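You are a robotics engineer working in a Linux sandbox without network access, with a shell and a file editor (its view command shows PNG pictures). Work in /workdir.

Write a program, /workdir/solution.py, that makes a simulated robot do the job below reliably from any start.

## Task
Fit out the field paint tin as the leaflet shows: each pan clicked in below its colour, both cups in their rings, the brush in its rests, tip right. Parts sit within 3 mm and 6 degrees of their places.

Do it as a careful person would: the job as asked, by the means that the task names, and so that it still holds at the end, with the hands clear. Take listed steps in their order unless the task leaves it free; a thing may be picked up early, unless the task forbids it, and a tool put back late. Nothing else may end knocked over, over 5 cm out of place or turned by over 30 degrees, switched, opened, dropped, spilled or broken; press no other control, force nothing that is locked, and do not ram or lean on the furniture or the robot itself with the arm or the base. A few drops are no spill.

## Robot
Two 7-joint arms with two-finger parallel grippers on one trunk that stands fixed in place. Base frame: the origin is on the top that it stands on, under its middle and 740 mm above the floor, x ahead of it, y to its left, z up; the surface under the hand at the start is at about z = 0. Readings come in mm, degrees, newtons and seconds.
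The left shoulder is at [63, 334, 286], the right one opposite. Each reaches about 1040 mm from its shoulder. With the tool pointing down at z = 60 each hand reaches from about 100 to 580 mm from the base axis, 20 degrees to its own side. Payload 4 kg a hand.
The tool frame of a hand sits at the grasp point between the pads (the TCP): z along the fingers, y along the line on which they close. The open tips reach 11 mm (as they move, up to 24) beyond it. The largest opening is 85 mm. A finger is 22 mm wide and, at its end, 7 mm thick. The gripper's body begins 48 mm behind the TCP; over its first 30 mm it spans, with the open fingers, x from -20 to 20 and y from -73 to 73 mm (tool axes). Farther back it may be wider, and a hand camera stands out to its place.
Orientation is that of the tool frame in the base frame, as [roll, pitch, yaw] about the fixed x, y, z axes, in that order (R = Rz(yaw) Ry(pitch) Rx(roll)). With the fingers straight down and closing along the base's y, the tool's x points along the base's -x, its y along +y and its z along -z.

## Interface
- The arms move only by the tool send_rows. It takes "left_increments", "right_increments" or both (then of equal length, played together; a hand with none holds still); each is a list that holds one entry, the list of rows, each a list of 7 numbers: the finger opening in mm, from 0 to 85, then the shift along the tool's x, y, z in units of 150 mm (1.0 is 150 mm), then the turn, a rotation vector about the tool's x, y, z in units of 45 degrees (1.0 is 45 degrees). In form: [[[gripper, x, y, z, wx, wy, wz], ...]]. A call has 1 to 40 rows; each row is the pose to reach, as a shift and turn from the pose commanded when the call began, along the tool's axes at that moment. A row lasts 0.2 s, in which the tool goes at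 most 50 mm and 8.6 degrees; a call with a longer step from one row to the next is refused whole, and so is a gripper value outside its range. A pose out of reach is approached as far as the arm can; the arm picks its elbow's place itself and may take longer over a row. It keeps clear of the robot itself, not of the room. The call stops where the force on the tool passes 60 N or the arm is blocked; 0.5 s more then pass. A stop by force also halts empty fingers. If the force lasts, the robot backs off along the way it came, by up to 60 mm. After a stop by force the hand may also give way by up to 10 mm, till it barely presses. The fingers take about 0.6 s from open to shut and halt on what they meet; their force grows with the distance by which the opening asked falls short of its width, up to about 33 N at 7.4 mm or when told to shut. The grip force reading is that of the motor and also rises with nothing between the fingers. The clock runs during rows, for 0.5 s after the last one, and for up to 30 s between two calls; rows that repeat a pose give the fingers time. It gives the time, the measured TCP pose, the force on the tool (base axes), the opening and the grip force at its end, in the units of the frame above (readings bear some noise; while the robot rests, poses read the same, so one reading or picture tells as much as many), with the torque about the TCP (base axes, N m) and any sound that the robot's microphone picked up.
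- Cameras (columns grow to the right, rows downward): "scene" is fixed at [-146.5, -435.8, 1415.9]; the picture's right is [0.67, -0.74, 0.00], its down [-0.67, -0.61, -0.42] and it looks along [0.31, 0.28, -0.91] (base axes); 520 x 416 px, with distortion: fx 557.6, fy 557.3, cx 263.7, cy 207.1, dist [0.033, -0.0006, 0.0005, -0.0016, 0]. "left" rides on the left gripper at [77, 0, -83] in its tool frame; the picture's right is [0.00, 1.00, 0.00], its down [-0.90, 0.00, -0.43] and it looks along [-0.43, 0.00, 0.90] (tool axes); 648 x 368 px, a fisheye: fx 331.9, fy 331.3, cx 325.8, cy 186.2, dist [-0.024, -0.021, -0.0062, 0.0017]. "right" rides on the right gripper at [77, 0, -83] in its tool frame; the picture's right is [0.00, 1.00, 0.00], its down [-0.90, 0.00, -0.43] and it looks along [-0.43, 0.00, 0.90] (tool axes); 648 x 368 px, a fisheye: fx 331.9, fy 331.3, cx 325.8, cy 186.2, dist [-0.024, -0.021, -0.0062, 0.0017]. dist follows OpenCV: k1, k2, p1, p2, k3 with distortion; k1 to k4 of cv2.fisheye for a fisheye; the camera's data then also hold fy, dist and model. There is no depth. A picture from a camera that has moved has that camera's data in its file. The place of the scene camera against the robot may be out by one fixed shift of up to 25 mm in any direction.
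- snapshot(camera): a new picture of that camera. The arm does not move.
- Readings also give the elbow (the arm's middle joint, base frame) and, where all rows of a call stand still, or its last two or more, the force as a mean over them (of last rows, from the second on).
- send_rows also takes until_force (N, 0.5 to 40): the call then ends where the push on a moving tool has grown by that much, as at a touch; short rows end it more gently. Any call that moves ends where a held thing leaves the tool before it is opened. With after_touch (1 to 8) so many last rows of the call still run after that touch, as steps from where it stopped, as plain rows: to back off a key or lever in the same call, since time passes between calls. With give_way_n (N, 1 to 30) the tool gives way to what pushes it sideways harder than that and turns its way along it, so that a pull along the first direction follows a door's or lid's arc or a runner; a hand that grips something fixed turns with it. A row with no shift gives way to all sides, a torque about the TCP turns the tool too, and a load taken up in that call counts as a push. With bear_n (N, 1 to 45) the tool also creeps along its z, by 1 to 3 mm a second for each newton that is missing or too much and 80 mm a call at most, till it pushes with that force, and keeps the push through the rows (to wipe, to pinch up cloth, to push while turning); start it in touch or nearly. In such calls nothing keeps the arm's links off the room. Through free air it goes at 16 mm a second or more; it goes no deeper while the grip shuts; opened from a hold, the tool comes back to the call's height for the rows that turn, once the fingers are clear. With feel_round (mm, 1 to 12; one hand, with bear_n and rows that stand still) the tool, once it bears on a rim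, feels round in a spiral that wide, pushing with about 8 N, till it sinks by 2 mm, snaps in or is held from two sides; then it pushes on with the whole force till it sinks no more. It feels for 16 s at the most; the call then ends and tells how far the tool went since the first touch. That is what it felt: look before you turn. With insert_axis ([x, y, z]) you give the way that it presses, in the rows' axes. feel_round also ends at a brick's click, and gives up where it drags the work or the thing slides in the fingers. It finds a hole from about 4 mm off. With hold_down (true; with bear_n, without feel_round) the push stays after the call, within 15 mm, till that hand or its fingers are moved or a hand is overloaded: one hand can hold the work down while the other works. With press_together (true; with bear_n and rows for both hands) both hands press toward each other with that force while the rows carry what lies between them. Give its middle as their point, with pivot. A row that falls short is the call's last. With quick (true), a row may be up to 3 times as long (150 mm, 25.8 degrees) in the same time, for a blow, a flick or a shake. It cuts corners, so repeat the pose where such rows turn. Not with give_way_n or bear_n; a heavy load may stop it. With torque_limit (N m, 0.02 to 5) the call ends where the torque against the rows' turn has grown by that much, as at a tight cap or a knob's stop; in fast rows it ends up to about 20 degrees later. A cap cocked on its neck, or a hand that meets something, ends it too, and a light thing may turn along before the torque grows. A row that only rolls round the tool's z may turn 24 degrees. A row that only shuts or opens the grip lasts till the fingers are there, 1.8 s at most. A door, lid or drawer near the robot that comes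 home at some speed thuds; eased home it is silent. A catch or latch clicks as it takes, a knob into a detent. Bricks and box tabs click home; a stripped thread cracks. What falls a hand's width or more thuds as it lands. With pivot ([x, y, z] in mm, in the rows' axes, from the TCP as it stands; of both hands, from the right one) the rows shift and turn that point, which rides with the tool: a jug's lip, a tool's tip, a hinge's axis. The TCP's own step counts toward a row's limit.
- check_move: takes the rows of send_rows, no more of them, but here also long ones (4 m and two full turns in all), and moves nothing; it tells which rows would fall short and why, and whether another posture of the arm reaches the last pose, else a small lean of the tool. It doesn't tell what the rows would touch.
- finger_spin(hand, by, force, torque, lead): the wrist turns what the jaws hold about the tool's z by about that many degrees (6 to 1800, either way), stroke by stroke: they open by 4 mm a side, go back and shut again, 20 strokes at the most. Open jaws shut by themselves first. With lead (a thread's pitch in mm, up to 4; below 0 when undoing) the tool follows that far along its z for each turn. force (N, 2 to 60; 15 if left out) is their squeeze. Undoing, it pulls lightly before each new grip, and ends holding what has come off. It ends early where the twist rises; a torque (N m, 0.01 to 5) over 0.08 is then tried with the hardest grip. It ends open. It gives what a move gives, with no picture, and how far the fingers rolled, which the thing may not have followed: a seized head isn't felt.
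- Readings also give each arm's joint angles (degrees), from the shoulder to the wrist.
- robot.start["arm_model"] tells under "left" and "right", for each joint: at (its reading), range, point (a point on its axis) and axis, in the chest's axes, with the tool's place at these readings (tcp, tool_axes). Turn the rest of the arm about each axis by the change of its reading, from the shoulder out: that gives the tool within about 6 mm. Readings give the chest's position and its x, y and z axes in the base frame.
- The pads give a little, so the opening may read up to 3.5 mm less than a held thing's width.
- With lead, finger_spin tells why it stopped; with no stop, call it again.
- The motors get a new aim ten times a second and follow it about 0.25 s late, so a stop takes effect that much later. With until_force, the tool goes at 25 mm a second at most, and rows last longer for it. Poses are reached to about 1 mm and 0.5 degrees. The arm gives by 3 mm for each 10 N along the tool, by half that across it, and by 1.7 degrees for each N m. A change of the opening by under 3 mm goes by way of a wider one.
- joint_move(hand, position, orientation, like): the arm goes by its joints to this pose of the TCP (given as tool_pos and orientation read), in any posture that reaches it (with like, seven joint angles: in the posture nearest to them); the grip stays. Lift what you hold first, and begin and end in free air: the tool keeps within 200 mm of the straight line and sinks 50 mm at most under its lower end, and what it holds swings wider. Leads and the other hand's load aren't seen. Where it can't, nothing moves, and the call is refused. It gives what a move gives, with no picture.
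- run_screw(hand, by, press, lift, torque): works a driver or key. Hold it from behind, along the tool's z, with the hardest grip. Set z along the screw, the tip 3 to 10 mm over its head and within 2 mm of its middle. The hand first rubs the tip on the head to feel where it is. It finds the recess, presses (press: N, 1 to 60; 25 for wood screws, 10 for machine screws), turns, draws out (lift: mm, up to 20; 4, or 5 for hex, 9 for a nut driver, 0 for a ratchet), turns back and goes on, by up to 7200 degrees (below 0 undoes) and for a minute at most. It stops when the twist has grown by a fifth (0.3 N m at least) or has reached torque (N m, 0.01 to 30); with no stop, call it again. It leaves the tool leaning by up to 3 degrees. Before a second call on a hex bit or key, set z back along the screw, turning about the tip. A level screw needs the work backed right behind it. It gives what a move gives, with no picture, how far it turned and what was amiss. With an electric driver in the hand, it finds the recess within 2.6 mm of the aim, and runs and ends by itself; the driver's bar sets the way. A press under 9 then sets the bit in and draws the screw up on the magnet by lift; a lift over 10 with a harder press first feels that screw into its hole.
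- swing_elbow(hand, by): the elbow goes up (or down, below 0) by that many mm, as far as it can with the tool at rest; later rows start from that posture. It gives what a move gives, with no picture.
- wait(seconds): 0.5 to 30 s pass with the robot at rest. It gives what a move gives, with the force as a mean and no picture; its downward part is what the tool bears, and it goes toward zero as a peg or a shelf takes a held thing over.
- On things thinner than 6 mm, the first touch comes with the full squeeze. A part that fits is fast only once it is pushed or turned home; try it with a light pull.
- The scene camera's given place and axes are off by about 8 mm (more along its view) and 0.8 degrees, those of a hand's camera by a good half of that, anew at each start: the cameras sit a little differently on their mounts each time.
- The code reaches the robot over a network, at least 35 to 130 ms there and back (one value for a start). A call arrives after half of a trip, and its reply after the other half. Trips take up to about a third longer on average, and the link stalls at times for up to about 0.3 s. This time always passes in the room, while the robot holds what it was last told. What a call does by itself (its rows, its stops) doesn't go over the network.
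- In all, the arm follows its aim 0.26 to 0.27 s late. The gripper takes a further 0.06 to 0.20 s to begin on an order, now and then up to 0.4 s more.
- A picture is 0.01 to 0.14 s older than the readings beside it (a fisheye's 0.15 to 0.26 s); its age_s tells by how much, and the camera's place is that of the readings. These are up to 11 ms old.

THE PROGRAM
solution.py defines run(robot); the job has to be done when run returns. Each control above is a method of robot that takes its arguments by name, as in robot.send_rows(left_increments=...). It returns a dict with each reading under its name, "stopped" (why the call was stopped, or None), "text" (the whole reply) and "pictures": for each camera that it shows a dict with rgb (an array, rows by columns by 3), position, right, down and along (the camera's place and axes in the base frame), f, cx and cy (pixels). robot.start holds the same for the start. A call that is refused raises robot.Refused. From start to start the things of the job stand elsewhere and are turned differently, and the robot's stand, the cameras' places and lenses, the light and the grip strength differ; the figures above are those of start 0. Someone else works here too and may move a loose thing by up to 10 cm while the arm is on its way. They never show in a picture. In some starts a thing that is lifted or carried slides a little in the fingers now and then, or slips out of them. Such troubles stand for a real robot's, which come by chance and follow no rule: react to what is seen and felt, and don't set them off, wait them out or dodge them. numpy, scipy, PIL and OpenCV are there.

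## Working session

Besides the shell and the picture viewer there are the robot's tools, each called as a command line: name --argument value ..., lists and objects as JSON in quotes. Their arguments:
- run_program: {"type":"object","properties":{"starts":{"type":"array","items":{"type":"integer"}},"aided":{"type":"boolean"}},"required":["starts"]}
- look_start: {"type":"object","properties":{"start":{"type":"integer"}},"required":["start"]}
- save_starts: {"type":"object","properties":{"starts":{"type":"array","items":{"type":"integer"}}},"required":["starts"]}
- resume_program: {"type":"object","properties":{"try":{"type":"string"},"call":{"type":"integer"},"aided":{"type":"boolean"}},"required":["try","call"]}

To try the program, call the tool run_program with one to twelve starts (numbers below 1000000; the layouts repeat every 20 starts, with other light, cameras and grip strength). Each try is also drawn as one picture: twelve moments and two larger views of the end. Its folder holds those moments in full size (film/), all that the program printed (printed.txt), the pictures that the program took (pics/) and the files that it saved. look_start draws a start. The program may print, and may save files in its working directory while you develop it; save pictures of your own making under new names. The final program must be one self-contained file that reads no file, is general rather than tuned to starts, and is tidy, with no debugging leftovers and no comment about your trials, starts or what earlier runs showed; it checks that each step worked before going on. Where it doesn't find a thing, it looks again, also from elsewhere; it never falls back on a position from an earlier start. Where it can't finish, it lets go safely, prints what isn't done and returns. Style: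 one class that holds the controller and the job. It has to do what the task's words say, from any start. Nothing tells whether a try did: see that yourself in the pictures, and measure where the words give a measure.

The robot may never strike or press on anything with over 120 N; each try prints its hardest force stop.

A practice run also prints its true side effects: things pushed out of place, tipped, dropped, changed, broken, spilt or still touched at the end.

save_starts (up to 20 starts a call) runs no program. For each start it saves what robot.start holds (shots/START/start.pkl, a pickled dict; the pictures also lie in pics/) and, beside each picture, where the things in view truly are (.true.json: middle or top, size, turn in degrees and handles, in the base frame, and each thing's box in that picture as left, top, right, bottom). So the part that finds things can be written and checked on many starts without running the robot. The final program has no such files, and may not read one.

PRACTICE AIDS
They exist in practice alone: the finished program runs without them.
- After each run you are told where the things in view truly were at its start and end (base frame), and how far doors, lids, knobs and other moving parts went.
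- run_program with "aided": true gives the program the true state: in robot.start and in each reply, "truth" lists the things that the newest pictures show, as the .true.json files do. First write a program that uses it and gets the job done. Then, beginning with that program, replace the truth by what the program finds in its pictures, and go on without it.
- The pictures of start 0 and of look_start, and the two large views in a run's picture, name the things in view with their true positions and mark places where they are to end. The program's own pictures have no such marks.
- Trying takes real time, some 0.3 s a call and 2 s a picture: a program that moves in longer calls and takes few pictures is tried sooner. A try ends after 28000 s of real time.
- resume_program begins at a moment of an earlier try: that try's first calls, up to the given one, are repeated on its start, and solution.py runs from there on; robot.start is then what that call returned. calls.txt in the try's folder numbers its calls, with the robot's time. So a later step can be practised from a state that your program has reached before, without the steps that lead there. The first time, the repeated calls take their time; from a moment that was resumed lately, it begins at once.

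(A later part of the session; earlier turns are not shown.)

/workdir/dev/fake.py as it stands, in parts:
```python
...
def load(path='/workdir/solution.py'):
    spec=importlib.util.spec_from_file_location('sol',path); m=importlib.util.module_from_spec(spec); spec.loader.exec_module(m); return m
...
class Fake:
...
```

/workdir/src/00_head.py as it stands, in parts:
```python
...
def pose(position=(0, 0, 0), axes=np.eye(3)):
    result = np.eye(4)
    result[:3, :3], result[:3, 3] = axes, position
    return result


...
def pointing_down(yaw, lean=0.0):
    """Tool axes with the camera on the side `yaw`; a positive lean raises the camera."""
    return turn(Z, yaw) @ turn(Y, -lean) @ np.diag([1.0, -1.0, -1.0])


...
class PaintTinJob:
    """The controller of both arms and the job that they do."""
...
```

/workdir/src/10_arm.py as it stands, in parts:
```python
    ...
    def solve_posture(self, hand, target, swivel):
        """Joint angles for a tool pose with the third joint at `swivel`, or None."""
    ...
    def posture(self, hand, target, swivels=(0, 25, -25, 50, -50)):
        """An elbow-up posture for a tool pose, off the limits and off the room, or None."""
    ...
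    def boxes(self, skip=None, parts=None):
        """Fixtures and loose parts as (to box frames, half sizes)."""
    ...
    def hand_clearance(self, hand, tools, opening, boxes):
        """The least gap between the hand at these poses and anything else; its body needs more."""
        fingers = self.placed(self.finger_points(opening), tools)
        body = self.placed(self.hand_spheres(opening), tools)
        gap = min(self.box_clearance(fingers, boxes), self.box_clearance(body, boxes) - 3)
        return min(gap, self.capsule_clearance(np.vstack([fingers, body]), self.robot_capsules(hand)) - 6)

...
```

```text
   pan 3 left False True True legs 1 cost 114 0.5s [305. 320.  48.] lean 0 0 w 36.0 50.0 m 2.5 -> [305. 320.  29.] [-1.  0.  0.]
no route right [188. 234.  90.] False
no route right [321. -82.  93.] False
   pan 7 right True False False legs 0 cost 6 0.0s [188. 234.  49.] lean 0 0 w 36.0 50.0 m 2.5 -> [321. -82.  29.] [0. 0. 1.]
   pan 8 left True True True legs 1 cost 18 0.0s [ 251. -308.   49.] lean 0 0 w 36.0 50.0 m 2.5 -> [ 321. -108.   29.] [0. 0. 1.]
   brush right True True True legs 2 cost 9 0.0s [ 330. -255.   51.] lean 0 0 w 12.00000000000002 26.00000000000002 m 2.5 -> [271. -42.  29.] [0. 0. 1.]
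   time 313
== layout 10
   pan 2 right False True True legs 2 cost 35 0.8s [ 213. -388.   48.] lean 30 29 w 36.0 50.0 m 2.5 -> [ 445. -480.   25.] [0. 0. 1.]
   pan 2 right True True True legs 1 cost 8 0.0s [ 445. -480.   49.] lean 0 0 w 36.0 50.0 m 2.5 -> [321. -52.  29.] [0. 0. 1.]
   pan 3 left False True True legs 1 cost 26 1.0s [264. 204.  47.] lean 15 15 w 36.0 50.0 m 2.5 -> [305. 200.  25.] [0. 0. 1.]
   pan 3 left True True True legs 1 cost 5 0.0s [305. 200.  49.] lean 0 0 w 36.0 50.0 m 2.5 -> [321. -78.  29.] [0. 0. 1.]
   brush right True True True legs 2 cost 9 0.0s [ 330. -355.   51.] lean 0 0 w 12.00000000000002 26.00000000000002 m 2.5 -> [ 271. -142.   29.] [0. 0. 1.]
   time 251
== layout 12
   pan 3 left False True True legs 1 cost 26 1.0s [271. 212.  48.] lean 15 15 w 22.000000000000007 36.00000000000001 m 2.5 -> [305. 180.  25.] [0. 0. 1.]
   pan 3 left True True True legs 1 cost 14 0.0s [305. 180.  49.] lean 0 0 w 36.0 50.0 m 2.5 -> [321. -78.  29.] [0. 0. 1.]
   brush right True True True legs 2 cost 9 0.0s [ 330. -355.   51.] lean 0 0 w 12.00000000000002 26.00000000000002 m 2.5 -> [ 271. -142.   29.] [0. 0. 1.]
   time 245
== layout 14
   pan 2 right False True True legs 1 cost 24 0.8s [ 148. -536.   48.] lean 15 15 w 22.000000000000007 36.00000000000001 m 2.5 -> [ 395. -530.   25.] [0. 0. 1.]
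   pan 2 right True True True legs 4 cost 14 0.0s [ 395. -530.   49.] lean 0 0 w 36.0 50.0 m 2.5 -> [ 271. -102.   29.] [0. 0. 1.]
   pan 3 left False True True legs 2 cost 37 1.1s [110.  74.  39.] lean 4 45 w 22.000000000000007 36.00000000000001 m 2.5 -> [175.  50.  25.] [0. 0. 1.]
   pan 3 left True True True legs 1 cost 11 0.0s [175.  50.  49.] lean 0 0 w 36.0 50.0 m 2.5 -> [ 271. -128.   29.] [0. 0. 1.]
   pan 7 left False True True legs 1 cost 131 0.8s [114. -28.  30.] lean 15 15 w 36.0 50.0 m 2.5 -> [155.  10.  29.] [-1.  0.  0.]
   pan 7 left False True True legs 1 cost 114 0.8s [155.  10.  48.] lean 0 0 w 36.0 50.0 m 2.5 -> [155.  10.  29.] [-1.  0.  0.]
   pan 7 left False True True legs 1 cost 114 0.8s [155.  10.  48.] lean 0 0 w 36.0 50.0 m 2.5 -> [155.  10.  29.] [-1.  0.  0.]
   pan 7 left False True True legs 1 cost 114 0.8s [155.  10.  48.] lean 0 0 w 36.0 50.0 m 2.5 -> [155.  10.  29.] [-1.  0.  0.]
   pan 7 left False True True legs 1 cost 114 0.8s [155.  10.  48.] lean 0 0 w 36.0 50.0 m 2.5 -> [155.  10.  29.] [-1.  0.  0.]
   pan 7 left False True True legs 1 cost 114 0.8s [155.  10.  48.] lean 0 0 w 36.0 50.0 m 2.5 -> [155.  10.  29.] [-1.  0.  0.]
   pan 8 right False True True legs 1 cost 25 0.7s [ 208. -474.   47.] lean 15 15 w 36.0 50.0 m 2.5 -> [ 355. -530.   25.] [0. 0. 1.]
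   pan 8 right False True True legs 1 cost 11 0.9s [ 355. -530.   46.] lean 0 0 w 36.0 50.0 m 2.5 -> [ 355. -530.   25.] [0. 0. 1.]
   pan 8 right False True True legs 1 cost 11 0.9s [ 355. -530.   46.] lean 0 0 w 36.0 50.0 m 2.5 -> [ 355. -530.   25.] [0. 0. 1.]
   pan 8 right False True True legs 1 cost 11 0.9s [ 355. -530.   46.] lean 0 0 w 36.0 50.0 m 2.5 -> [ 355. -530.   25.] [0. 0. 1.]
   pan 8 right False True True legs 1 cost 11 0.9s [ 355. -530.   46.] lean 0 0 w 36.0 50.0 m 2.5 -> [ 355. -530.   25.] [0. 0. 1.]
   pan 8 right False True True legs 1 cost 11 0.9s [ 355. -530.   46.] lean 0 0 w 36.0 50.0 m 2.5 -> [ 355. -530.   25.] [0. 0. 1.]
   right cup right False True True legs 1 cost 30 1.4s [ 410. -450.   55.] lean 0 0 w 40.0 54.0 m 2.5 -> [ 395. -470.   35.] [0. 0. 1.]
   right cup right False True True legs 1 cost 30 1.6s [ 395. -470.   55.] lean 0 0 w 40.0 54.0 m 2.5 -> [ 395. -470.   35.] [0. 0. 1.]
   right cup right False True True legs 1 cost 30 1.6s [ 395. -470.   55.] lean 0 0 w 40.0 54.0 m 2.5 -> [ 395. -470.   35.] [0. 0. 1.]
   right cup right False True True legs 1 cost 30 1.7s [ 395. -470.   55.] lean 0 0 w 40.0 54.0 m 2.5 -> [ 395. -470.   35.] [0. 0. 1.]
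   right cup right False True True legs 1 cost 30 1.7s [ 395. -470.   55.] lean 0 0 w 40.0 54.0 m 2.5 -> [ 395. -470.   35.] [0. 0. 1.]
   right cup right False True True legs 1 cost 30 1.7s [ 395. -470.   55.] lean 0 0 w 40.0 54.0 m 2.5 -> [ 395. -470.   35.] [0. 0. 1.]
  NO PLAN brush [ 299. -405.   30.] [0. 0. 1.]
   time 419
== layout 16
no route right [181. 243.  90.] False
no route right [271. -26.  93.] False
   pan 1 right True False False legs 0 cost 5 0.1s [181. 243.  49.] lean 0 0 w 36.0 50.0 m 2.5 -> [271. -26.  29.] [0. 0. 1.]
   pan 2 right False True True legs 1 cost 37 0.7s [ 150. -473.   48.] lean 29 30 w 36.0 50.0 m 2.5 -> [ 395. -480.   25.] [0. 0. 1.]
   pan 2 right True True True legs 3 cost 5 0.0s [ 395. -480.   49.] lean 0 0 w 36.0 50.0 m 2.5 -> [271. -52.  29.] [0. 0. 1.]
   pan 3 right True True True legs 1 cost 10 0.1s [101. 169.  31.] lean 0 0 w 36.0 50.0 m 2.5 -> [271. -78.  29.] [0. 0. 1.]
   pan 8 right False True True legs 1 cost 23 0.8s [ 208. -485.   47.] lean 15 15 w 36.0 50.0 m 2.5 -> [ 355. -480.   25.] [0. 0. 1.]
   pan 8 right True True True legs 1 cost 5 0.0s [ 355. -480.   49.] lean 0 0 w 36.0 50.0 m 2.5 -> [ 271. -208.   29.] [0. 0. 1.]
   pan 9 left False True True legs 1 cost 22 1.4s [217. 147.  48.] lean 15 15 w 22.000000000000007 36.00000000000001 m 2.5 -> [315. 120.  25.] [0. 0. 1.]
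   pan 9 left True True True legs 1 cost 14 0.0s [315. 120.  49.] lean 0 0 w 36.0 50.0 m 2.5 -> [ 271. -234.   29.] [0. 0. 1.]
   right cup right False True True legs 1 cost 30 1.6s [ 410. -400.   55.] lean 0 0 w 40.0 54.0 m 2.5 -> [ 395. -460.   35.] [0. 0. 1.]
   right cup right False True True legs 1 cost 30 1.7s [ 395. -460.   55.] lean 0 0 w 40.0 54.0 m 2.5 -> [ 395. -460.   35.] [0. 0. 1.]
   right cup right False True True legs 1 cost 30 1.7s [ 395. -460.   55.] lean 0 0 w 40.0 54.0 m 2.5 -> [ 395. -460.   35.] [0. 0. 1.]
   right cup right False True True legs 1 cost 30 1.7s [ 395. -460.   55.] lean 0 0 w 40.0 54.0 m 2.5 -> [ 395. -460.   35.] [0. 0. 1.]
   right cup right False True True legs 1 cost 30 1.7s [ 395. -460.   55.] lean 0 0 w 40.0 54.0 m 2.5 -> [ 395. -460.   35.] [0. 0. 1.]
   right cup right False True True legs 1 cost 30 1.7s [ 395. -460.   55.] lean 0 0 w 40.0 54.0 m 2.5 -> [ 395. -460.   35.] [0. 0. 1.]
  NO PLAN brush [ 299. -355.   30.] [0. 0. 1.]
   time 313
== layout 18
   pan 2 right False True True legs 1 cost 22 0.8s [ 189. -507.   48.] lean 15 15 w 22.000000000000007 36.00000000000001 m 2.5 -> [ 395. -530.   25.] [0. 0. 1.]
   pan 2 right True True True legs 4 cost 14 0.0s [ 395. -530.   49.] lean 0 0 w 36.0 50.0 m 2.5 -> [ 271. -102.   29.] [0. 0. 1.]
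   pan 3 right True True True legs 1 cost 18 0.1s [204. 157.  49.] lean 0 0 w 36.0 43.0 m 2.5 -> [ 271. -128.   29.] [0. 0. 1.]
   pan 7 left False True True legs 1 cost 45 1.7s [113.  27.  30.] lean 29 29 w 36.0 43.0 m 2.5 -> [155.  10.  25.] [0. 0. 1.]
   pan 7 left True True True legs 1 cost 5 0.0s [155.  10.  49.] lean 0 0 w 36.0 50.0 m 2.5 -> [ 271. -232.   29.] [0. 0. 1.]
   pan 8 right False True True legs 1 cost 14 1.0s [ 260. -480.   46.] lean 0 0 w 36.0 50.0 m 2.5 -> [ 355. -530.   25.] [0. 0. 1.]
   pan 8 right False True True legs 1 cost 11 1.0s [ 355. -530.   46.] lean 0 0 w 36.0 50.0 m 2.5 -> [ 355. -530.   25.] [0. 0. 1.]
   pan 8 right False True True legs 1 cost 11 1.0s [ 355. -530.   46.] lean 0 0 w 36.0 50.0 m 2.5 -> [ 355. -530.   25.] [0. 0. 1.]
   pan 8 right False True True legs 1 cost 11 1.0s [ 355. -530.   46.] lean 0 0 w 36.0 50.0 m 2.5 -> [ 355. -530.   25.] [0. 0. 1.]
   pan 8 right False True True legs 1 cost 11 0.9s [ 355. -530.   46.] lean 0 0 w 36.0 50.0 m 2.5 -> [ 355. -530.   25.] [0. 0. 1.]
   pan 8 right False True True legs 1 cost 11 1.0s [ 355. -530.   46.] lean 0 0 w 36.0 50.0 m 2.5 -> [ 355. -530.   25.] [0. 0. 1.]
   right cup right False True True legs 1 cost 30 1.4s [ 410. -450.   55.] lean 0 0 w 40.0 54.0 m 2.5 -> [ 395. -470.   35.] [0. 0. 1.]
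< truncated lines 136-144 >
...pan 3 left False True True legs 1 cost 28 0.9s [248. 227.  31.] lean 15 15 w 22.000000000000007 36.00000000000001 m 2.5 -> [205.  10.  25.] [0. 0. 1.]
   pan 3 left True True True legs 1 cost 14 0.0s [205.  10.  49.] lean 0 0 w 36.0 50.0 m 2.5 -> [ 321. -128.   29.] [0. 0. 1.]
   pan 7 right True True True legs 1 cost 12 0.0s [146. 103.  31.] lean 0 0 w 36.0 43.0 m 2.5 -> [ 321. -232.   29.] [0. 0. 1.]
   pan 9 right True True True legs 1 cost 7 0.1s [310.  60.  49.] lean 0 0 w 36.0 50.0 m 2.5 -> [ 321. -284.   29.] [0. 0. 1.]
   brush right True True True legs 2 cost 9 0.0s [ 330. -405.   51.] lean 0 0 w 12.00000000000002 26.00000000000002 m 2.5 -> [ 271. -192.   29.] [0. 0. 1.]
   time 245
== layout 3
no route right [191. 184.  90.] False
no route right [321. -78.  93.] False
   pan 3 right True False False legs 0 cost 7 0.0s [191. 184.  49.] lean 0 0 w 36.0 50.0 m 2.5 -> [321. -78.  29.] [0. 0. 1.]
   brush right True True True legs 2 cost 9 0.0s [ 330. -355.   51.] lean 0 0 w 12.00000000000002 26.00000000000002 m 2.5 -> [ 271. -142.   29.] [0. 0. 1.]
   time 228
== layout 5
   pan 2 right False True True legs 2 cost 31 0.9s [ 240. -403.   48.] lean 15 15 w 22.000000000000007 36.00000000000001 m 2.5 -> [ 445. -430.   25.] [0. 0. 1.]
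   pan 2 right True True True legs 2 cost 17 0.0s [ 445. -430.   49.] lean 0 0 w 36.0 50.0 m 2.5 -> [321.  -2.  29.] [0. 0. 1.]
no route right [181. 234.  90.] False
no route right [321. -28.  93.] False
   pan 3 right True False False legs 0 cost 18 0.0s [181. 234.  49.] lean 0 0 w 36.0 50.0 m 2.5 -> [321. -28.  29.] [0. 0. 1.]
   brush right True True True legs 2 cost 9 0.0s [ 330. -305.   51.] lean 0 0 w 12.00000000000002 26.00000000000002 m 2.5 -> [271. -92.  29.] [0. 0. 1.]
   time 255
== layout 7
   pan 1 left False True True legs 1 cost 22 1.0s [220. 231.  48.] lean 15 15 w 22.000000000000007 36.00000000000001 m 2.5 -> [415. 220.  25.] [0. 0. 1.]
   pan 1 left True True True legs 1 cost 14 0.0s [415. 220.  49.] lean 0 0 w 36.0 50.0 m 2.5 -> [271. -26.  29.] [0. 0. 1.]
   pan 2 right False True True legs 2 cost 155 0.4s [ 103. -428.   31.] lean 29 29 w 36.0 43.0 m 2.5 -> [ 395. -480.   29.] [-1.  0.  0.]
   pan 2 right False True True legs 4 cost 50 0.8s [ 395. -501.   46.] lean 60 29 w 36.0 50.0 m 2.5 -> [ 395. -480.   25.] [0. 0. 1.]
   pan 2 right True True True legs 3 cost 8 0.0s [ 395. -480.   49.] lean 0 0 w 36.0 50.0 m 2.5 -> [271. -52.  29.] [0. 0. 1.]
no route left [ 61. 185.  82.] False
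no route left [415. 203.  90.] False
   pan 3 left False False False legs 0 cost 53 0.7s [ 83. 184.  28.] lean 59 29 w 36.0 50.0 m 2.5 -> [415. 220.  25.] [0. 0. 1.]
   pan 3 left True True True legs 1 cost 8 0.0s [415. 220.  49.] lean 0 0 w 36.0 50.0 m 2.5 -> [271. -78.  29.] [0. 0. 1.]
   pan 7 left False True True legs 1 cost 130 1.0s [110.  71.  30.] lean 0 0 w 36.0 50.0 m 2.5 -> [355. 140.  29.] [-1.  0.  0.]
   pan 7 left False True True legs 1 cost 114 0.7s [355. 140.  48.] lean 0 0 w 36.0 50.0 m 2.5 -> [375. 160.  29.] [-1.  0.  0.]
   pan 7 left False True True legs 1 cost 114 0.6s [375. 160.  48.] lean 0 0 w 36.0 50.0 m 2.5 -> [375. 160.  29.] [-1.  0.  0.]
   pan 7 left False True True legs 1 cost 114 0.6s [375. 160.  48.] lean 0 0 w 36.0 50.0 m 2.5 -> [375. 160.  29.] [-1.  0.  0.]
   pan 7 left False True True legs 1 cost 114 0.6s [375. 160.  48.] lean 0 0 w 36.0 50.0 m 2.5 -> [375. 160.  29.] [-1.  0.  0.]
   pan 7 left False True True legs 1 cost 114 0.6s [375. 160.  48.] lean 0 0 w 36.0 50.0 m 2.5 -> [375. 160.  29.] [-1.  0.  0.]
   pan 8 right False True True legs 1 cost 26 0.9s [ 260. -432.   47.] lean 15 15 w 36.0 50.0 m 2.5 -> [ 355. -480.   25.] [0. 0. 1.]
   pan 8 right True True True legs 1 cost 5 0.0s [ 355. -480.   49.] lean 0 0 w 36.0 50.0 m 2.5 -> [ 271. -208.   29.] [0. 0. 1.]
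   right cup right False True True legs 1 cost 30 1.5s [ 410. -400.   55.] lean 0 0 w 40.0 54.0 m 2.5 -> [ 395. -460.   35.] [0. 0. 1.]
   right cup right False True True legs 1 cost 30 1.6s [ 395. -460.   55.] lean 0 0 w 40.0 54.0 m 2.5 -> [ 395. -460.   35.] [0. 0. 1.]
   right cup right False True True legs 1 cost 30 1.7s [ 395. -460.   55.] lean 0 0 w 40.0 54.0 m 2.5 -> [ 395. -460.   35.] [0. 0. 1.]
   right cup right False True True legs 1 cost 30 1.6s [ 395. -460.   55.] lean 0 0 w 40.0 54.0 m 2.5 -> [ 395. -460.   35.] [0. 0. 1.]
   right cup right False True True legs 1 cost 30 1.7s [ 395. -460.   55.] lean 0 0 w 40.0 54.0 m 2.5 -> [ 395. -460.   35.] [0. 0. 1.]
   right cup right False True True legs 1 cost 30 1.7s [ 395. -460.   55.] lean 0 0 w 40.0 54.0 m 2.5 -> [ 395. -460.   35.] [0. 0. 1.]
  NO PLAN brush [ 299. -355.   30.] [0. 0. 1.]
   time 401
== layout 9
   pan 2 right False True True legs 1 cost 28 0.8s [ 182. -449.   48.] lean 15 15 w 22.000000000000007 36.00000000000001 m 2.5 -> [ 395. -530.   25.] [0. 0. 1.]
   pan 2 right True True True legs 4 cost 14 0.0s [ 395. -530.   49.] lean 0 0 w 36.0 50.0 m 2.5 -> [ 271. -102.   29.] [0. 0. 1.]
   pan 3 right True True True legs 1 cost 7 0.0s [182. 185.  49.] lean 0 0 w 36.0 50.0 m 2.5 -> [ 271. -128.   29.] [0. 0. 1.]
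   pan 8 right False True True legs 1 cost 14 0.9s [ 260. -480.   46.] lean 0 0 w 36.0 50.0 m 2.5 -> [ 355. -530.   25.] [0. 0. 1.]
   pan 8 right False True True legs 1 cost 11 1.0s [ 355. -530.   46.] lean 0 0 w 36.0 50.0 m 2.5 -> [ 355. -530.   25.] [0. 0. 1.]
   pan 8 right False True True legs 1 cost 11 1.0s [ 355. -530.   46.] lean 0 0 w 36.0 50.0 m 2.5 -> [ 355. -530.   25.] [0. 0. 1.]
   pan 8 right False True True legs 1 cost 11 1.0s [ 355. -530.   46.] lean 0 0 w 36.0 50.0 m 2.5 -> [ 355. -530.   25.] [0. 0. 1.]
   pan 8 right False True True legs 1 cost 11 1.0s [ 355. -530.   46.] lean 0 0 w 36.0 50.0 m 2.5 -> [ 355. -530.   25.] [0. 0. 1.]
   pan 8 right False True True legs 1 cost 11 1.0s [ 355. -530.   46.] lean 0 0 w 36.0 50.0 m 2.5 -> [ 355. -530.   25.] [0. 0. 1.]
   right cup right False True True legs 1 cost 30 1.4s [ 410. -450.   55.] lean 0 0 w 40.0 54.0 m 2.5 -> [ 395. -470.   35.] [0. 0. 1.]
   right cup right False True True legs 1 cost 30 1.5s [ 395. -470.   55.] lean 0 0 w 40.0 54.0 m 2.5 -> [ 395. -470.   35.] [0. 0. 1.]
   right cup right False True True legs 1 cost 30 1.5s [ 395. -470.   55.] lean 0 0 w 40.0 54.0 m 2.5 -> [ 395. -470.   35.] [0. 0. 1.]
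   right cup right False True True legs 1 cost 30 1.5s [ 395. -470.   55.] lean 0 0 w 40.0 54.0 m 2.5 -> [ 395. -470.   35.] [0. 0. 1.]
   right cup right False True True legs 1 cost 30 1.5s [ 395. -470.   55.] lean 0 0 w 40.0 54.0 m 2.5 -> [ 395. -470.   35.] [0. 0. 1.]
   right cup right False True True legs 1 cost 30 1.5s [ 395. -470.   55.] lean 0 0 w 40.0 54.0 m 2.5 -> [ 395. -470.   35.] [0. 0. 1.]
  NO PLAN brush [ 299. -405.   30.] [0. 0. 1.]
   time 332
== layout 11
   pan 2 right False True True legs 2 cost 159 0.2s [ 112. -502.   34.] lean 29 29 w 36.0 50.0 m 2.4 -> [ 395. -530.   29.] [-1.  0.  0.]
   pan 2 right False True True legs 4 cost 50 0.7s [ 395. -551.   46.] lean 60 29 w 36.0 50.0 m 2.5 -> [ 395. -530.   25.] [0. 0. 1.]
   pan 2 right True True True legs 3 cost 8 0.0s [ 395. -530.   49.] lean 0 0 w 36.0 50.0 m 2.5 -> [ 271. -102.   29.] [0. 0. 1.]
   pan 3 right True True True legs 1 cost 12 0.0s [169. 171.  49.] lean 0 0 w 36.0 50.0 m 2.5 -> [ 271. -128.   29.] [0. 0. 1.]
   pan 7 left False True True legs 1 cost 32 1.6s [103.  13.  31.] lean 15 15 w 22.000000000000007 36.00000000000001 m 2.5 -> [155.  10.  25.] [0. 0. 1.]
   pan 7 left True True True legs 1 cost 14 0.0s [155.  10.  49.] lean 0 0 w 36.0 50.0 m 2.5 -> [ 271. -232.   29.] [0. 0. 1.]
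   pan 8 right False True True legs 1 cost 13 0.8s [ 220. -524.   48.] lean 0 0 w 22.000000000000007 36.00000000000001 m 2.5 -> [ 355. -530.   25.] [0. 0. 1.]
   pan 8 right False True True legs 1 cost 11 0.9s [ 355. -530.   48.] lean 0 0 w 22.000000000000007 36.00000000000001 m 2.5 -> [ 355. -530.   25.] [0. 0. 1.]
   pan 8 right False True True legs 1 cost 11 0.9s [ 355. -530.   48.] lean 0 0 w 22.000000000000007 36.00000000000001 m 2.5 -> [ 355. -530.   25.] [0. 0. 1.]
   pan 8 right False True True legs 1 cost 11 0.9s [ 355. -530.   48.] lean 0 0 w 22.000000000000007 36.00000000000001 m 2.5 -> [ 355. -530.   25.] [0. 0. 1.]
   pan 8 right False True True legs 1 cost 11 0.9s [ 355. -530.   48.] lean 0 0 w 22.000000000000007 36.00000000000001 m 2.5 -> [ 355. -530.   25.] [0. 0. 1.]
   pan 8 right False True True legs 1 cost 11 0.9s [ 355. -530.   48.] lean 0 0 w 22.000000000000007 36.00000000000001 m 2.5 -> [ 355. -530.   25.] [0. 0. 1.]
   right cup right False True True legs 1 cost 30 1.4s [ 410. -450.   55.] lean 0 0 w 40.0 54.0 m 2.5 -> [ 415. -470.   35.] [0. 0. 1.]
   right cup right False True True legs 1 cost 37 1.3s [ 415. -470.   55.] lean 0 0 w 40.00000000000001 54.00000000000001 m 2.5 -> [ 415. -470.   35.] [0. 0. 1.]
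   right cup right False True True legs 1 cost 37 1.3s [ 415. -470.   55.] lean 0 0 w 40.00000000000001 54.00000000000001 m 2.5 -> [ 415. -470.   35.] [0. 0. 1.]
   right cup right False True True legs 1 cost 37 1.3s [ 415. -470.   55.] lean 0 0 w 40.0 54.0 m 2.5 -> [ 415. -470.   35.] [0. 0. 1.]
   right cup right False True True legs 1 cost 37 1.4s [ 415. -470.   55.] lean 0 0 w 40.0 54.0 m 2.5 -> [ 415. -470.   35.] [0. 0. 1.]
   right cup right False True True legs 1 cost 37 1.4s [ 415. -470.   55.] lean 0 0 w 40.0 54.0 m 2.5 -> [ 415. -470.   35.] [0. 0. 1.]
  NO PLAN brush [ 299. -405.   30.] [0. 0. 1.]
   time 406
== layout 13
   pan 2 right False True True legs 4 cost 156 0.6s [ 167. -467.   30.] lean 30 60 w 36.0 50.0 m 2.5 -> [ 305. -480.   29.] [ 1. -0.  0.]
   pan 2 right False True True legs 4 cost 47 0.7s [ 313. -466.   50.] lean 30 59 w 36.0 50.0 m 2.5 -> [ 305. -480.   25.] [0. 0. 1.]
   pan 2 right True True True legs 1 cost 5 0.0s [ 305. -480.   49.] lean 0 0 w 36.0 50.0 m 2.5 -> [321. -52.  29.] [0. 0. 1.]
   pan 3 right True True True legs 1 cost 8 0.1s [219. 161.  49.] lean 0 0 w 36.0 50.0 m 2.5 -> [321. -78.  29.] [0. 0. 1.]
   pan 7 left False True True legs 1 cost 25 1.4s [154.  70.  28.] lean 0 0 w 36.0 50.0 m 2.5 -> [205.  60.  25.] [0. 0. 1.]
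   pan 7 left True True True legs 1 cost 5 0.0s [205.  60.  49.] lean 0 0 w 36.0 50.0 m 2.5 -> [ 321. -182.   29.] [0. 0. 1.]
   pan 8 right False True True legs 1 cost 23 0.9s [ 225. -492.   47.] lean 15 15 w 36.0 50.0 m 2.5 -> [ 385. -480.   25.] [0. 0. 1.]
   pan 8 right True True True legs 1 cost 5 0.0s [ 385. -480.   49.] lean 0 0 w 36.0 50.0 m 2.5 -> [ 321. -208.   29.] [0. 0. 1.]
   brush right True True True legs 2 cost 9 0.0s [ 330. -355.   51.] lean 0 0 w 12.00000000000002 26.00000000000002 m 2.5 -> [ 271. -142.   29.] [0. 0. 1.]
   time 317
== layout 15
   pan 2 right False True True legs 1 cost 27 0.8s [ 222. -411.   47.] lean 15 15 w 36.0 50.0 m 2.5 -> [ 445. -430.   25.] [0. 0. 1.]
   pan 2 right True True True legs 1 cost 5 0.0s [ 445. -430.   49.] lean 0 0 w 36.0 50.0 m 2.5 -> [321.  -2.  29.] [0. 0. 1.]
   pan 3 right True True True legs 2 cost 22 0.1s [213. 220.  49.] lean 0 0 w 36.0 50.0 m 2.5 -> [321. -28.  29.] [0. 0. 1.]
   pan 7 right True True True legs 1 cost 11 0.1s [144. 122.  31.] lean 0 0 w 36.0 50.0 m 2.5 -> [ 321. -132.   29.] [0. 0. 1.]
   pan 8 right False True True legs 1 cost 26 0.8s [ 262. -457.   47.] lean 15 15 w 36.0 50.0 m 2.5 -> [ 405. -430.   25.] [0. 0. 1.]
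   pan 8 right True True True legs 1 cost 5 0.0s [ 405. -430.   49.] lean 0 0 w 36.0 50.0 m 2.5 -> [ 321. -158.   29.] [0. 0. 1.]
   brush right True True True legs 2 cost 9 0.0s [ 330. -305.   51.] lean 0 0 w 12.00000000000002 26.00000000000002 m 2.5 -> [271. -92.  29.] [0. 0. 1.]
   time 264
== layout 17
   pan 2 right False True True legs 1 cost 30 0.8s [ 227. -452.   47.] lean 15 15 w 36.0 50.0 m 2.5 -> [ 445. -430.   25.] [0. 0. 1.]
   pan 2 right True True True legs 1 cost 5 0.0s [ 445. -430.   49.] lean 0 0 w 36.0 50.0 m 2.5 -> [321.  -2.  29.] [0. 0. 1.]
   pan 3 left False True True legs 1 cost 23 1.2s [264. 292.  48.] lean 15 15 w 22.000000000000007 36.00000000000001 m 2.5 -> [305. 250.  25.] [0. 0. 1.]
   pan 3 left True True True legs 1 cost 14 0.0s [305. 250.  49.] lean 0 0 w 36.0 50.0 m 2.5 -> [321. -28.  29.] [0. 0. 1.]
   pan 7 right True True True legs 1 cost 12 0.1s [193. 160.  49.] lean 0 0 w 36.0 50.0 m 2.5 -> [ 321. -132.   29.] [0. 0. 1.]
   pan 8 right False True True legs 1 cost 23 1.0s [ 274. -367.   47.] lean 15 15 w 36.0 50.0 m 2.5 -> [ 405. -430.   25.] [0. 0. 1.]
   pan 8 right True True True legs 1 cost 5 0.0s [ 405. -430.   49.] lean 0 0 w 36.0 50.0 m 2.5 -> [ 321. -158.   29.] [0. 0. 1.]
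   brush right True True True legs 2 cost 9 0.0s [ 330. -305.   51.] lean 0 0 w 12.00000000000002 26.00000000000002 m 2.5 -> [271. -92.  29.] [0. 0. 1.]
   time 267
== layout 19
   pan 1 left False True True legs 1 cost 24 1.1s [270. 228.  47.] lean 15 15 w 36.0 50.0 m 2.5 -> [415. 270.  25.] [0. 0. 1.]
   pan 1 left True True True legs 2 cost 5 0.0s [415. 270.  49.] lean 0 0 w 36.0 50.0 m 2.5 -> [271.  24.  29.] [0. 0. 1.]
   pan 2 right False True True legs 2 cost 157 0.8s [ 174. -514.   29.] lean 45 44 w 36.0 50.0 m 2.5 -> [ 395. -430.   29.] [-1.  0.  0.]
   pan 2 right False True True legs 4 cost 50 0.8s [ 395. -413.   50.] lean 30 59 w 36.0 50.0 m 2.5 -> [ 395. -430.   25.] [0. 0. 1.]
   pan 2 right True True True legs 2 cost 5 0.0s [ 395. -430.   49.] lean 0 0 w 36.0 50.0 m 2.5 -> [271.  -2.  29.] [0. 0. 1.]
   pan 3 left False True True legs 1 cost 24 1.0s [220. 262.  48.] lean 15 15 w 36.0 50.0 m 2.5 -> [415. 270.  25.] [0. 0. 1.]
   pan 3 left True True True legs 1 cost 5 0.0s [415. 270.  49.] lean 0 0 w 36.0 50.0 m 2.5 -> [271. -28.  29.] [0. 0. 1.]
   pan 7 right True True True legs 1 cost 19 0.1s [ 97. 126.  31.] lean 0 0 w 36.0 43.0 m 2.5 -> [ 271. -132.   29.] [0. 0. 1.]
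   pan 8 right False True True legs 1 cost 26 0.9s [ 260. -382.   47.] lean 15 15 w 36.0 50.0 m 2.5 -> [ 355. -430.   25.] [0. 0. 1.]
   pan 8 right True True True legs 1 cost 5 0.0s [ 355. -430.   49.] lean 0 0 w 36.0 50.0 m 2.5 -> [ 271. -158.   29.] [0. 0. 1.]
   right cup right False True True legs 1 cost 30 1.7s [ 410. -350.   55.] lean 0 0 w 40.0 54.0 m 2.5 -> [ 395. -390.   35.] [0. 0. 1.]
   right cup right False True True legs 1 cost 30 1.8s [ 395. -390.   55.] lean 0 0 w 40.0 54.0 m 2.5 -> [ 395. -430.   35.] [0. 0. 1.]
   right cup right False True True legs 1 cost 30 1.7s [ 395. -430.   55.] lean 0 0 w 40.0 54.0 m 2.5 -> [ 395. -430.   35.] [0. 0. 1.]
   right cup right False True True legs 1 cost 30 1.7s [ 395. -430.   55.] lean 0 0 w 40.0 54.0 m 2.5 -> [ 395. -430.   35.] [0. 0. 1.]
   right cup right False True True legs 1 cost 30 1.6s [ 395. -430.   55.] lean 0 0 w 40.0 54.0 m 2.5 -> [ 395. -430.   35.] [0. 0. 1.]
   right cup right False True True legs 1 cost 30 1.6s [ 395. -430.   55.] lean 0 0 w 40.0 54.0 m 2.5 -> [ 395. -430.   35.] [0. 0. 1.]
  NO PLAN brush [ 299. -305.   30.] [0. 0. 1.]
   time 348
```

```bash
cd /workdir; cat > dev/t_reach.py <<'E'
from ev import *
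from fake import Fake
m=load(); L=pickle.load(open('/workdir/dev/layouts.pkl','rb'))
f=Fake(m,9); j=m.PaintTinJob(f); j.tin=m.pose((255,-180,0))
a=j.arms['right']; print(a.upper,a.fore,a.hand,a.shoulder,a.limits.T)
for y in (-430,-620,-700):
  for x in (370,300):
    H=m.pose((x,y,250),m.pointing_down(45)); q=j.posture('right',H)
    if q is None: print(x,y,None); continue
    j.waiting['right']=q; out=[]
    for p,yaw in (((280,-405,51),0),((280,-405,51),180),((221,-172,51),-90),((255,-338,55),-90),((410,-450,55),-90),((260,-480,49),-90),((271,-284,53),-90)):
        T=m.pose(p,m.pointing_down(yaw)); ql=j.posture('left',T); out.append((ql is not None, round(j.hand_clearance('left',T,30,j.boxes()))))
    print(x,y,q.round(),out)
for d in range(230,262,4): print(d,[j.posture('right',m.pose((63+d,-334,z),m.pointing_down(90))) is not None for z in (30,53,90)],j.solve_posture('right',m.pose((63+d,-334,53),m.pointing_down(90)),0).round(1))
E
python3 dev/t_reach.py
```

```text
420.80957174081266 314.4099893230093 309.5000247433695 [  60.1 -330.   285.9] [[-175. -126. -175.    2. -175. -117. -175.]
 [ 175.  126.  175.  145.  175.  117.  175.]]
370 -430 [-18.   6.   0. 111.   0.  63.  63.] [(False, -80), (False, -50), (True, -2), (False, -28), (False, -98), (False, -22), (True, -8)]
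300 -430 [-23.  -2.   0. 120.   0.  62.  68.] [(False, -111), (False, -111), (True, -2), (False, -78), (False, -31), (False, -79), (False, -32)]
370 -620 [-43.  19.   0.  95.   0.  67.  88.] [(False, 9), (False, 9), (True, -2), (True, 1), (False, -9), (False, -4), (True, 4)]
300 -620 [-51.  13.   0. 103.   0.  64.  96.] [(False, 9), (False, 9), (True, -2), (True, 1), (False, -1), (False, -36), (True, 4)]
370 -700 [-50.  26.   0.  83.   0.  71.  95.] [(False, 9), (False, 9), (True, -2), (True, 1), (False, -1), (False, 7), (True, 4)]
300 -700 [-57.  21.   0.  91.   0.  68. 102.] [(False, 9), (False, 9), (True, -2), (True, 1), (False, -1), (False, 7), (True, 4)]
230 [False, False, True] [ -1.3  23.9   0.  144.6   0.   11.5  91.3]
234 [False, False, True] [ -1.3  24.1   0.  143.9   0.   12.   91.3]
238 [False, True, True] [ -1.3  24.3   0.  143.2   0.   12.5  91.3]
242 [False, True, True] [ -1.2  24.5   0.  142.5   0.   13.   91.2]
246 [True, True, True] [ -1.2  24.7   0.  141.8   0.   13.5  91.2]
250 [True, True, True] [ -1.2  24.9   0.  141.1   0.   13.9  91.2]
254 [True, True, True] [ -1.2  25.1   0.  140.4   0.   14.4  91.2]
258 [True, True, True] [ -1.2  25.3   0.  139.7   0.   14.9  91.2]
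```

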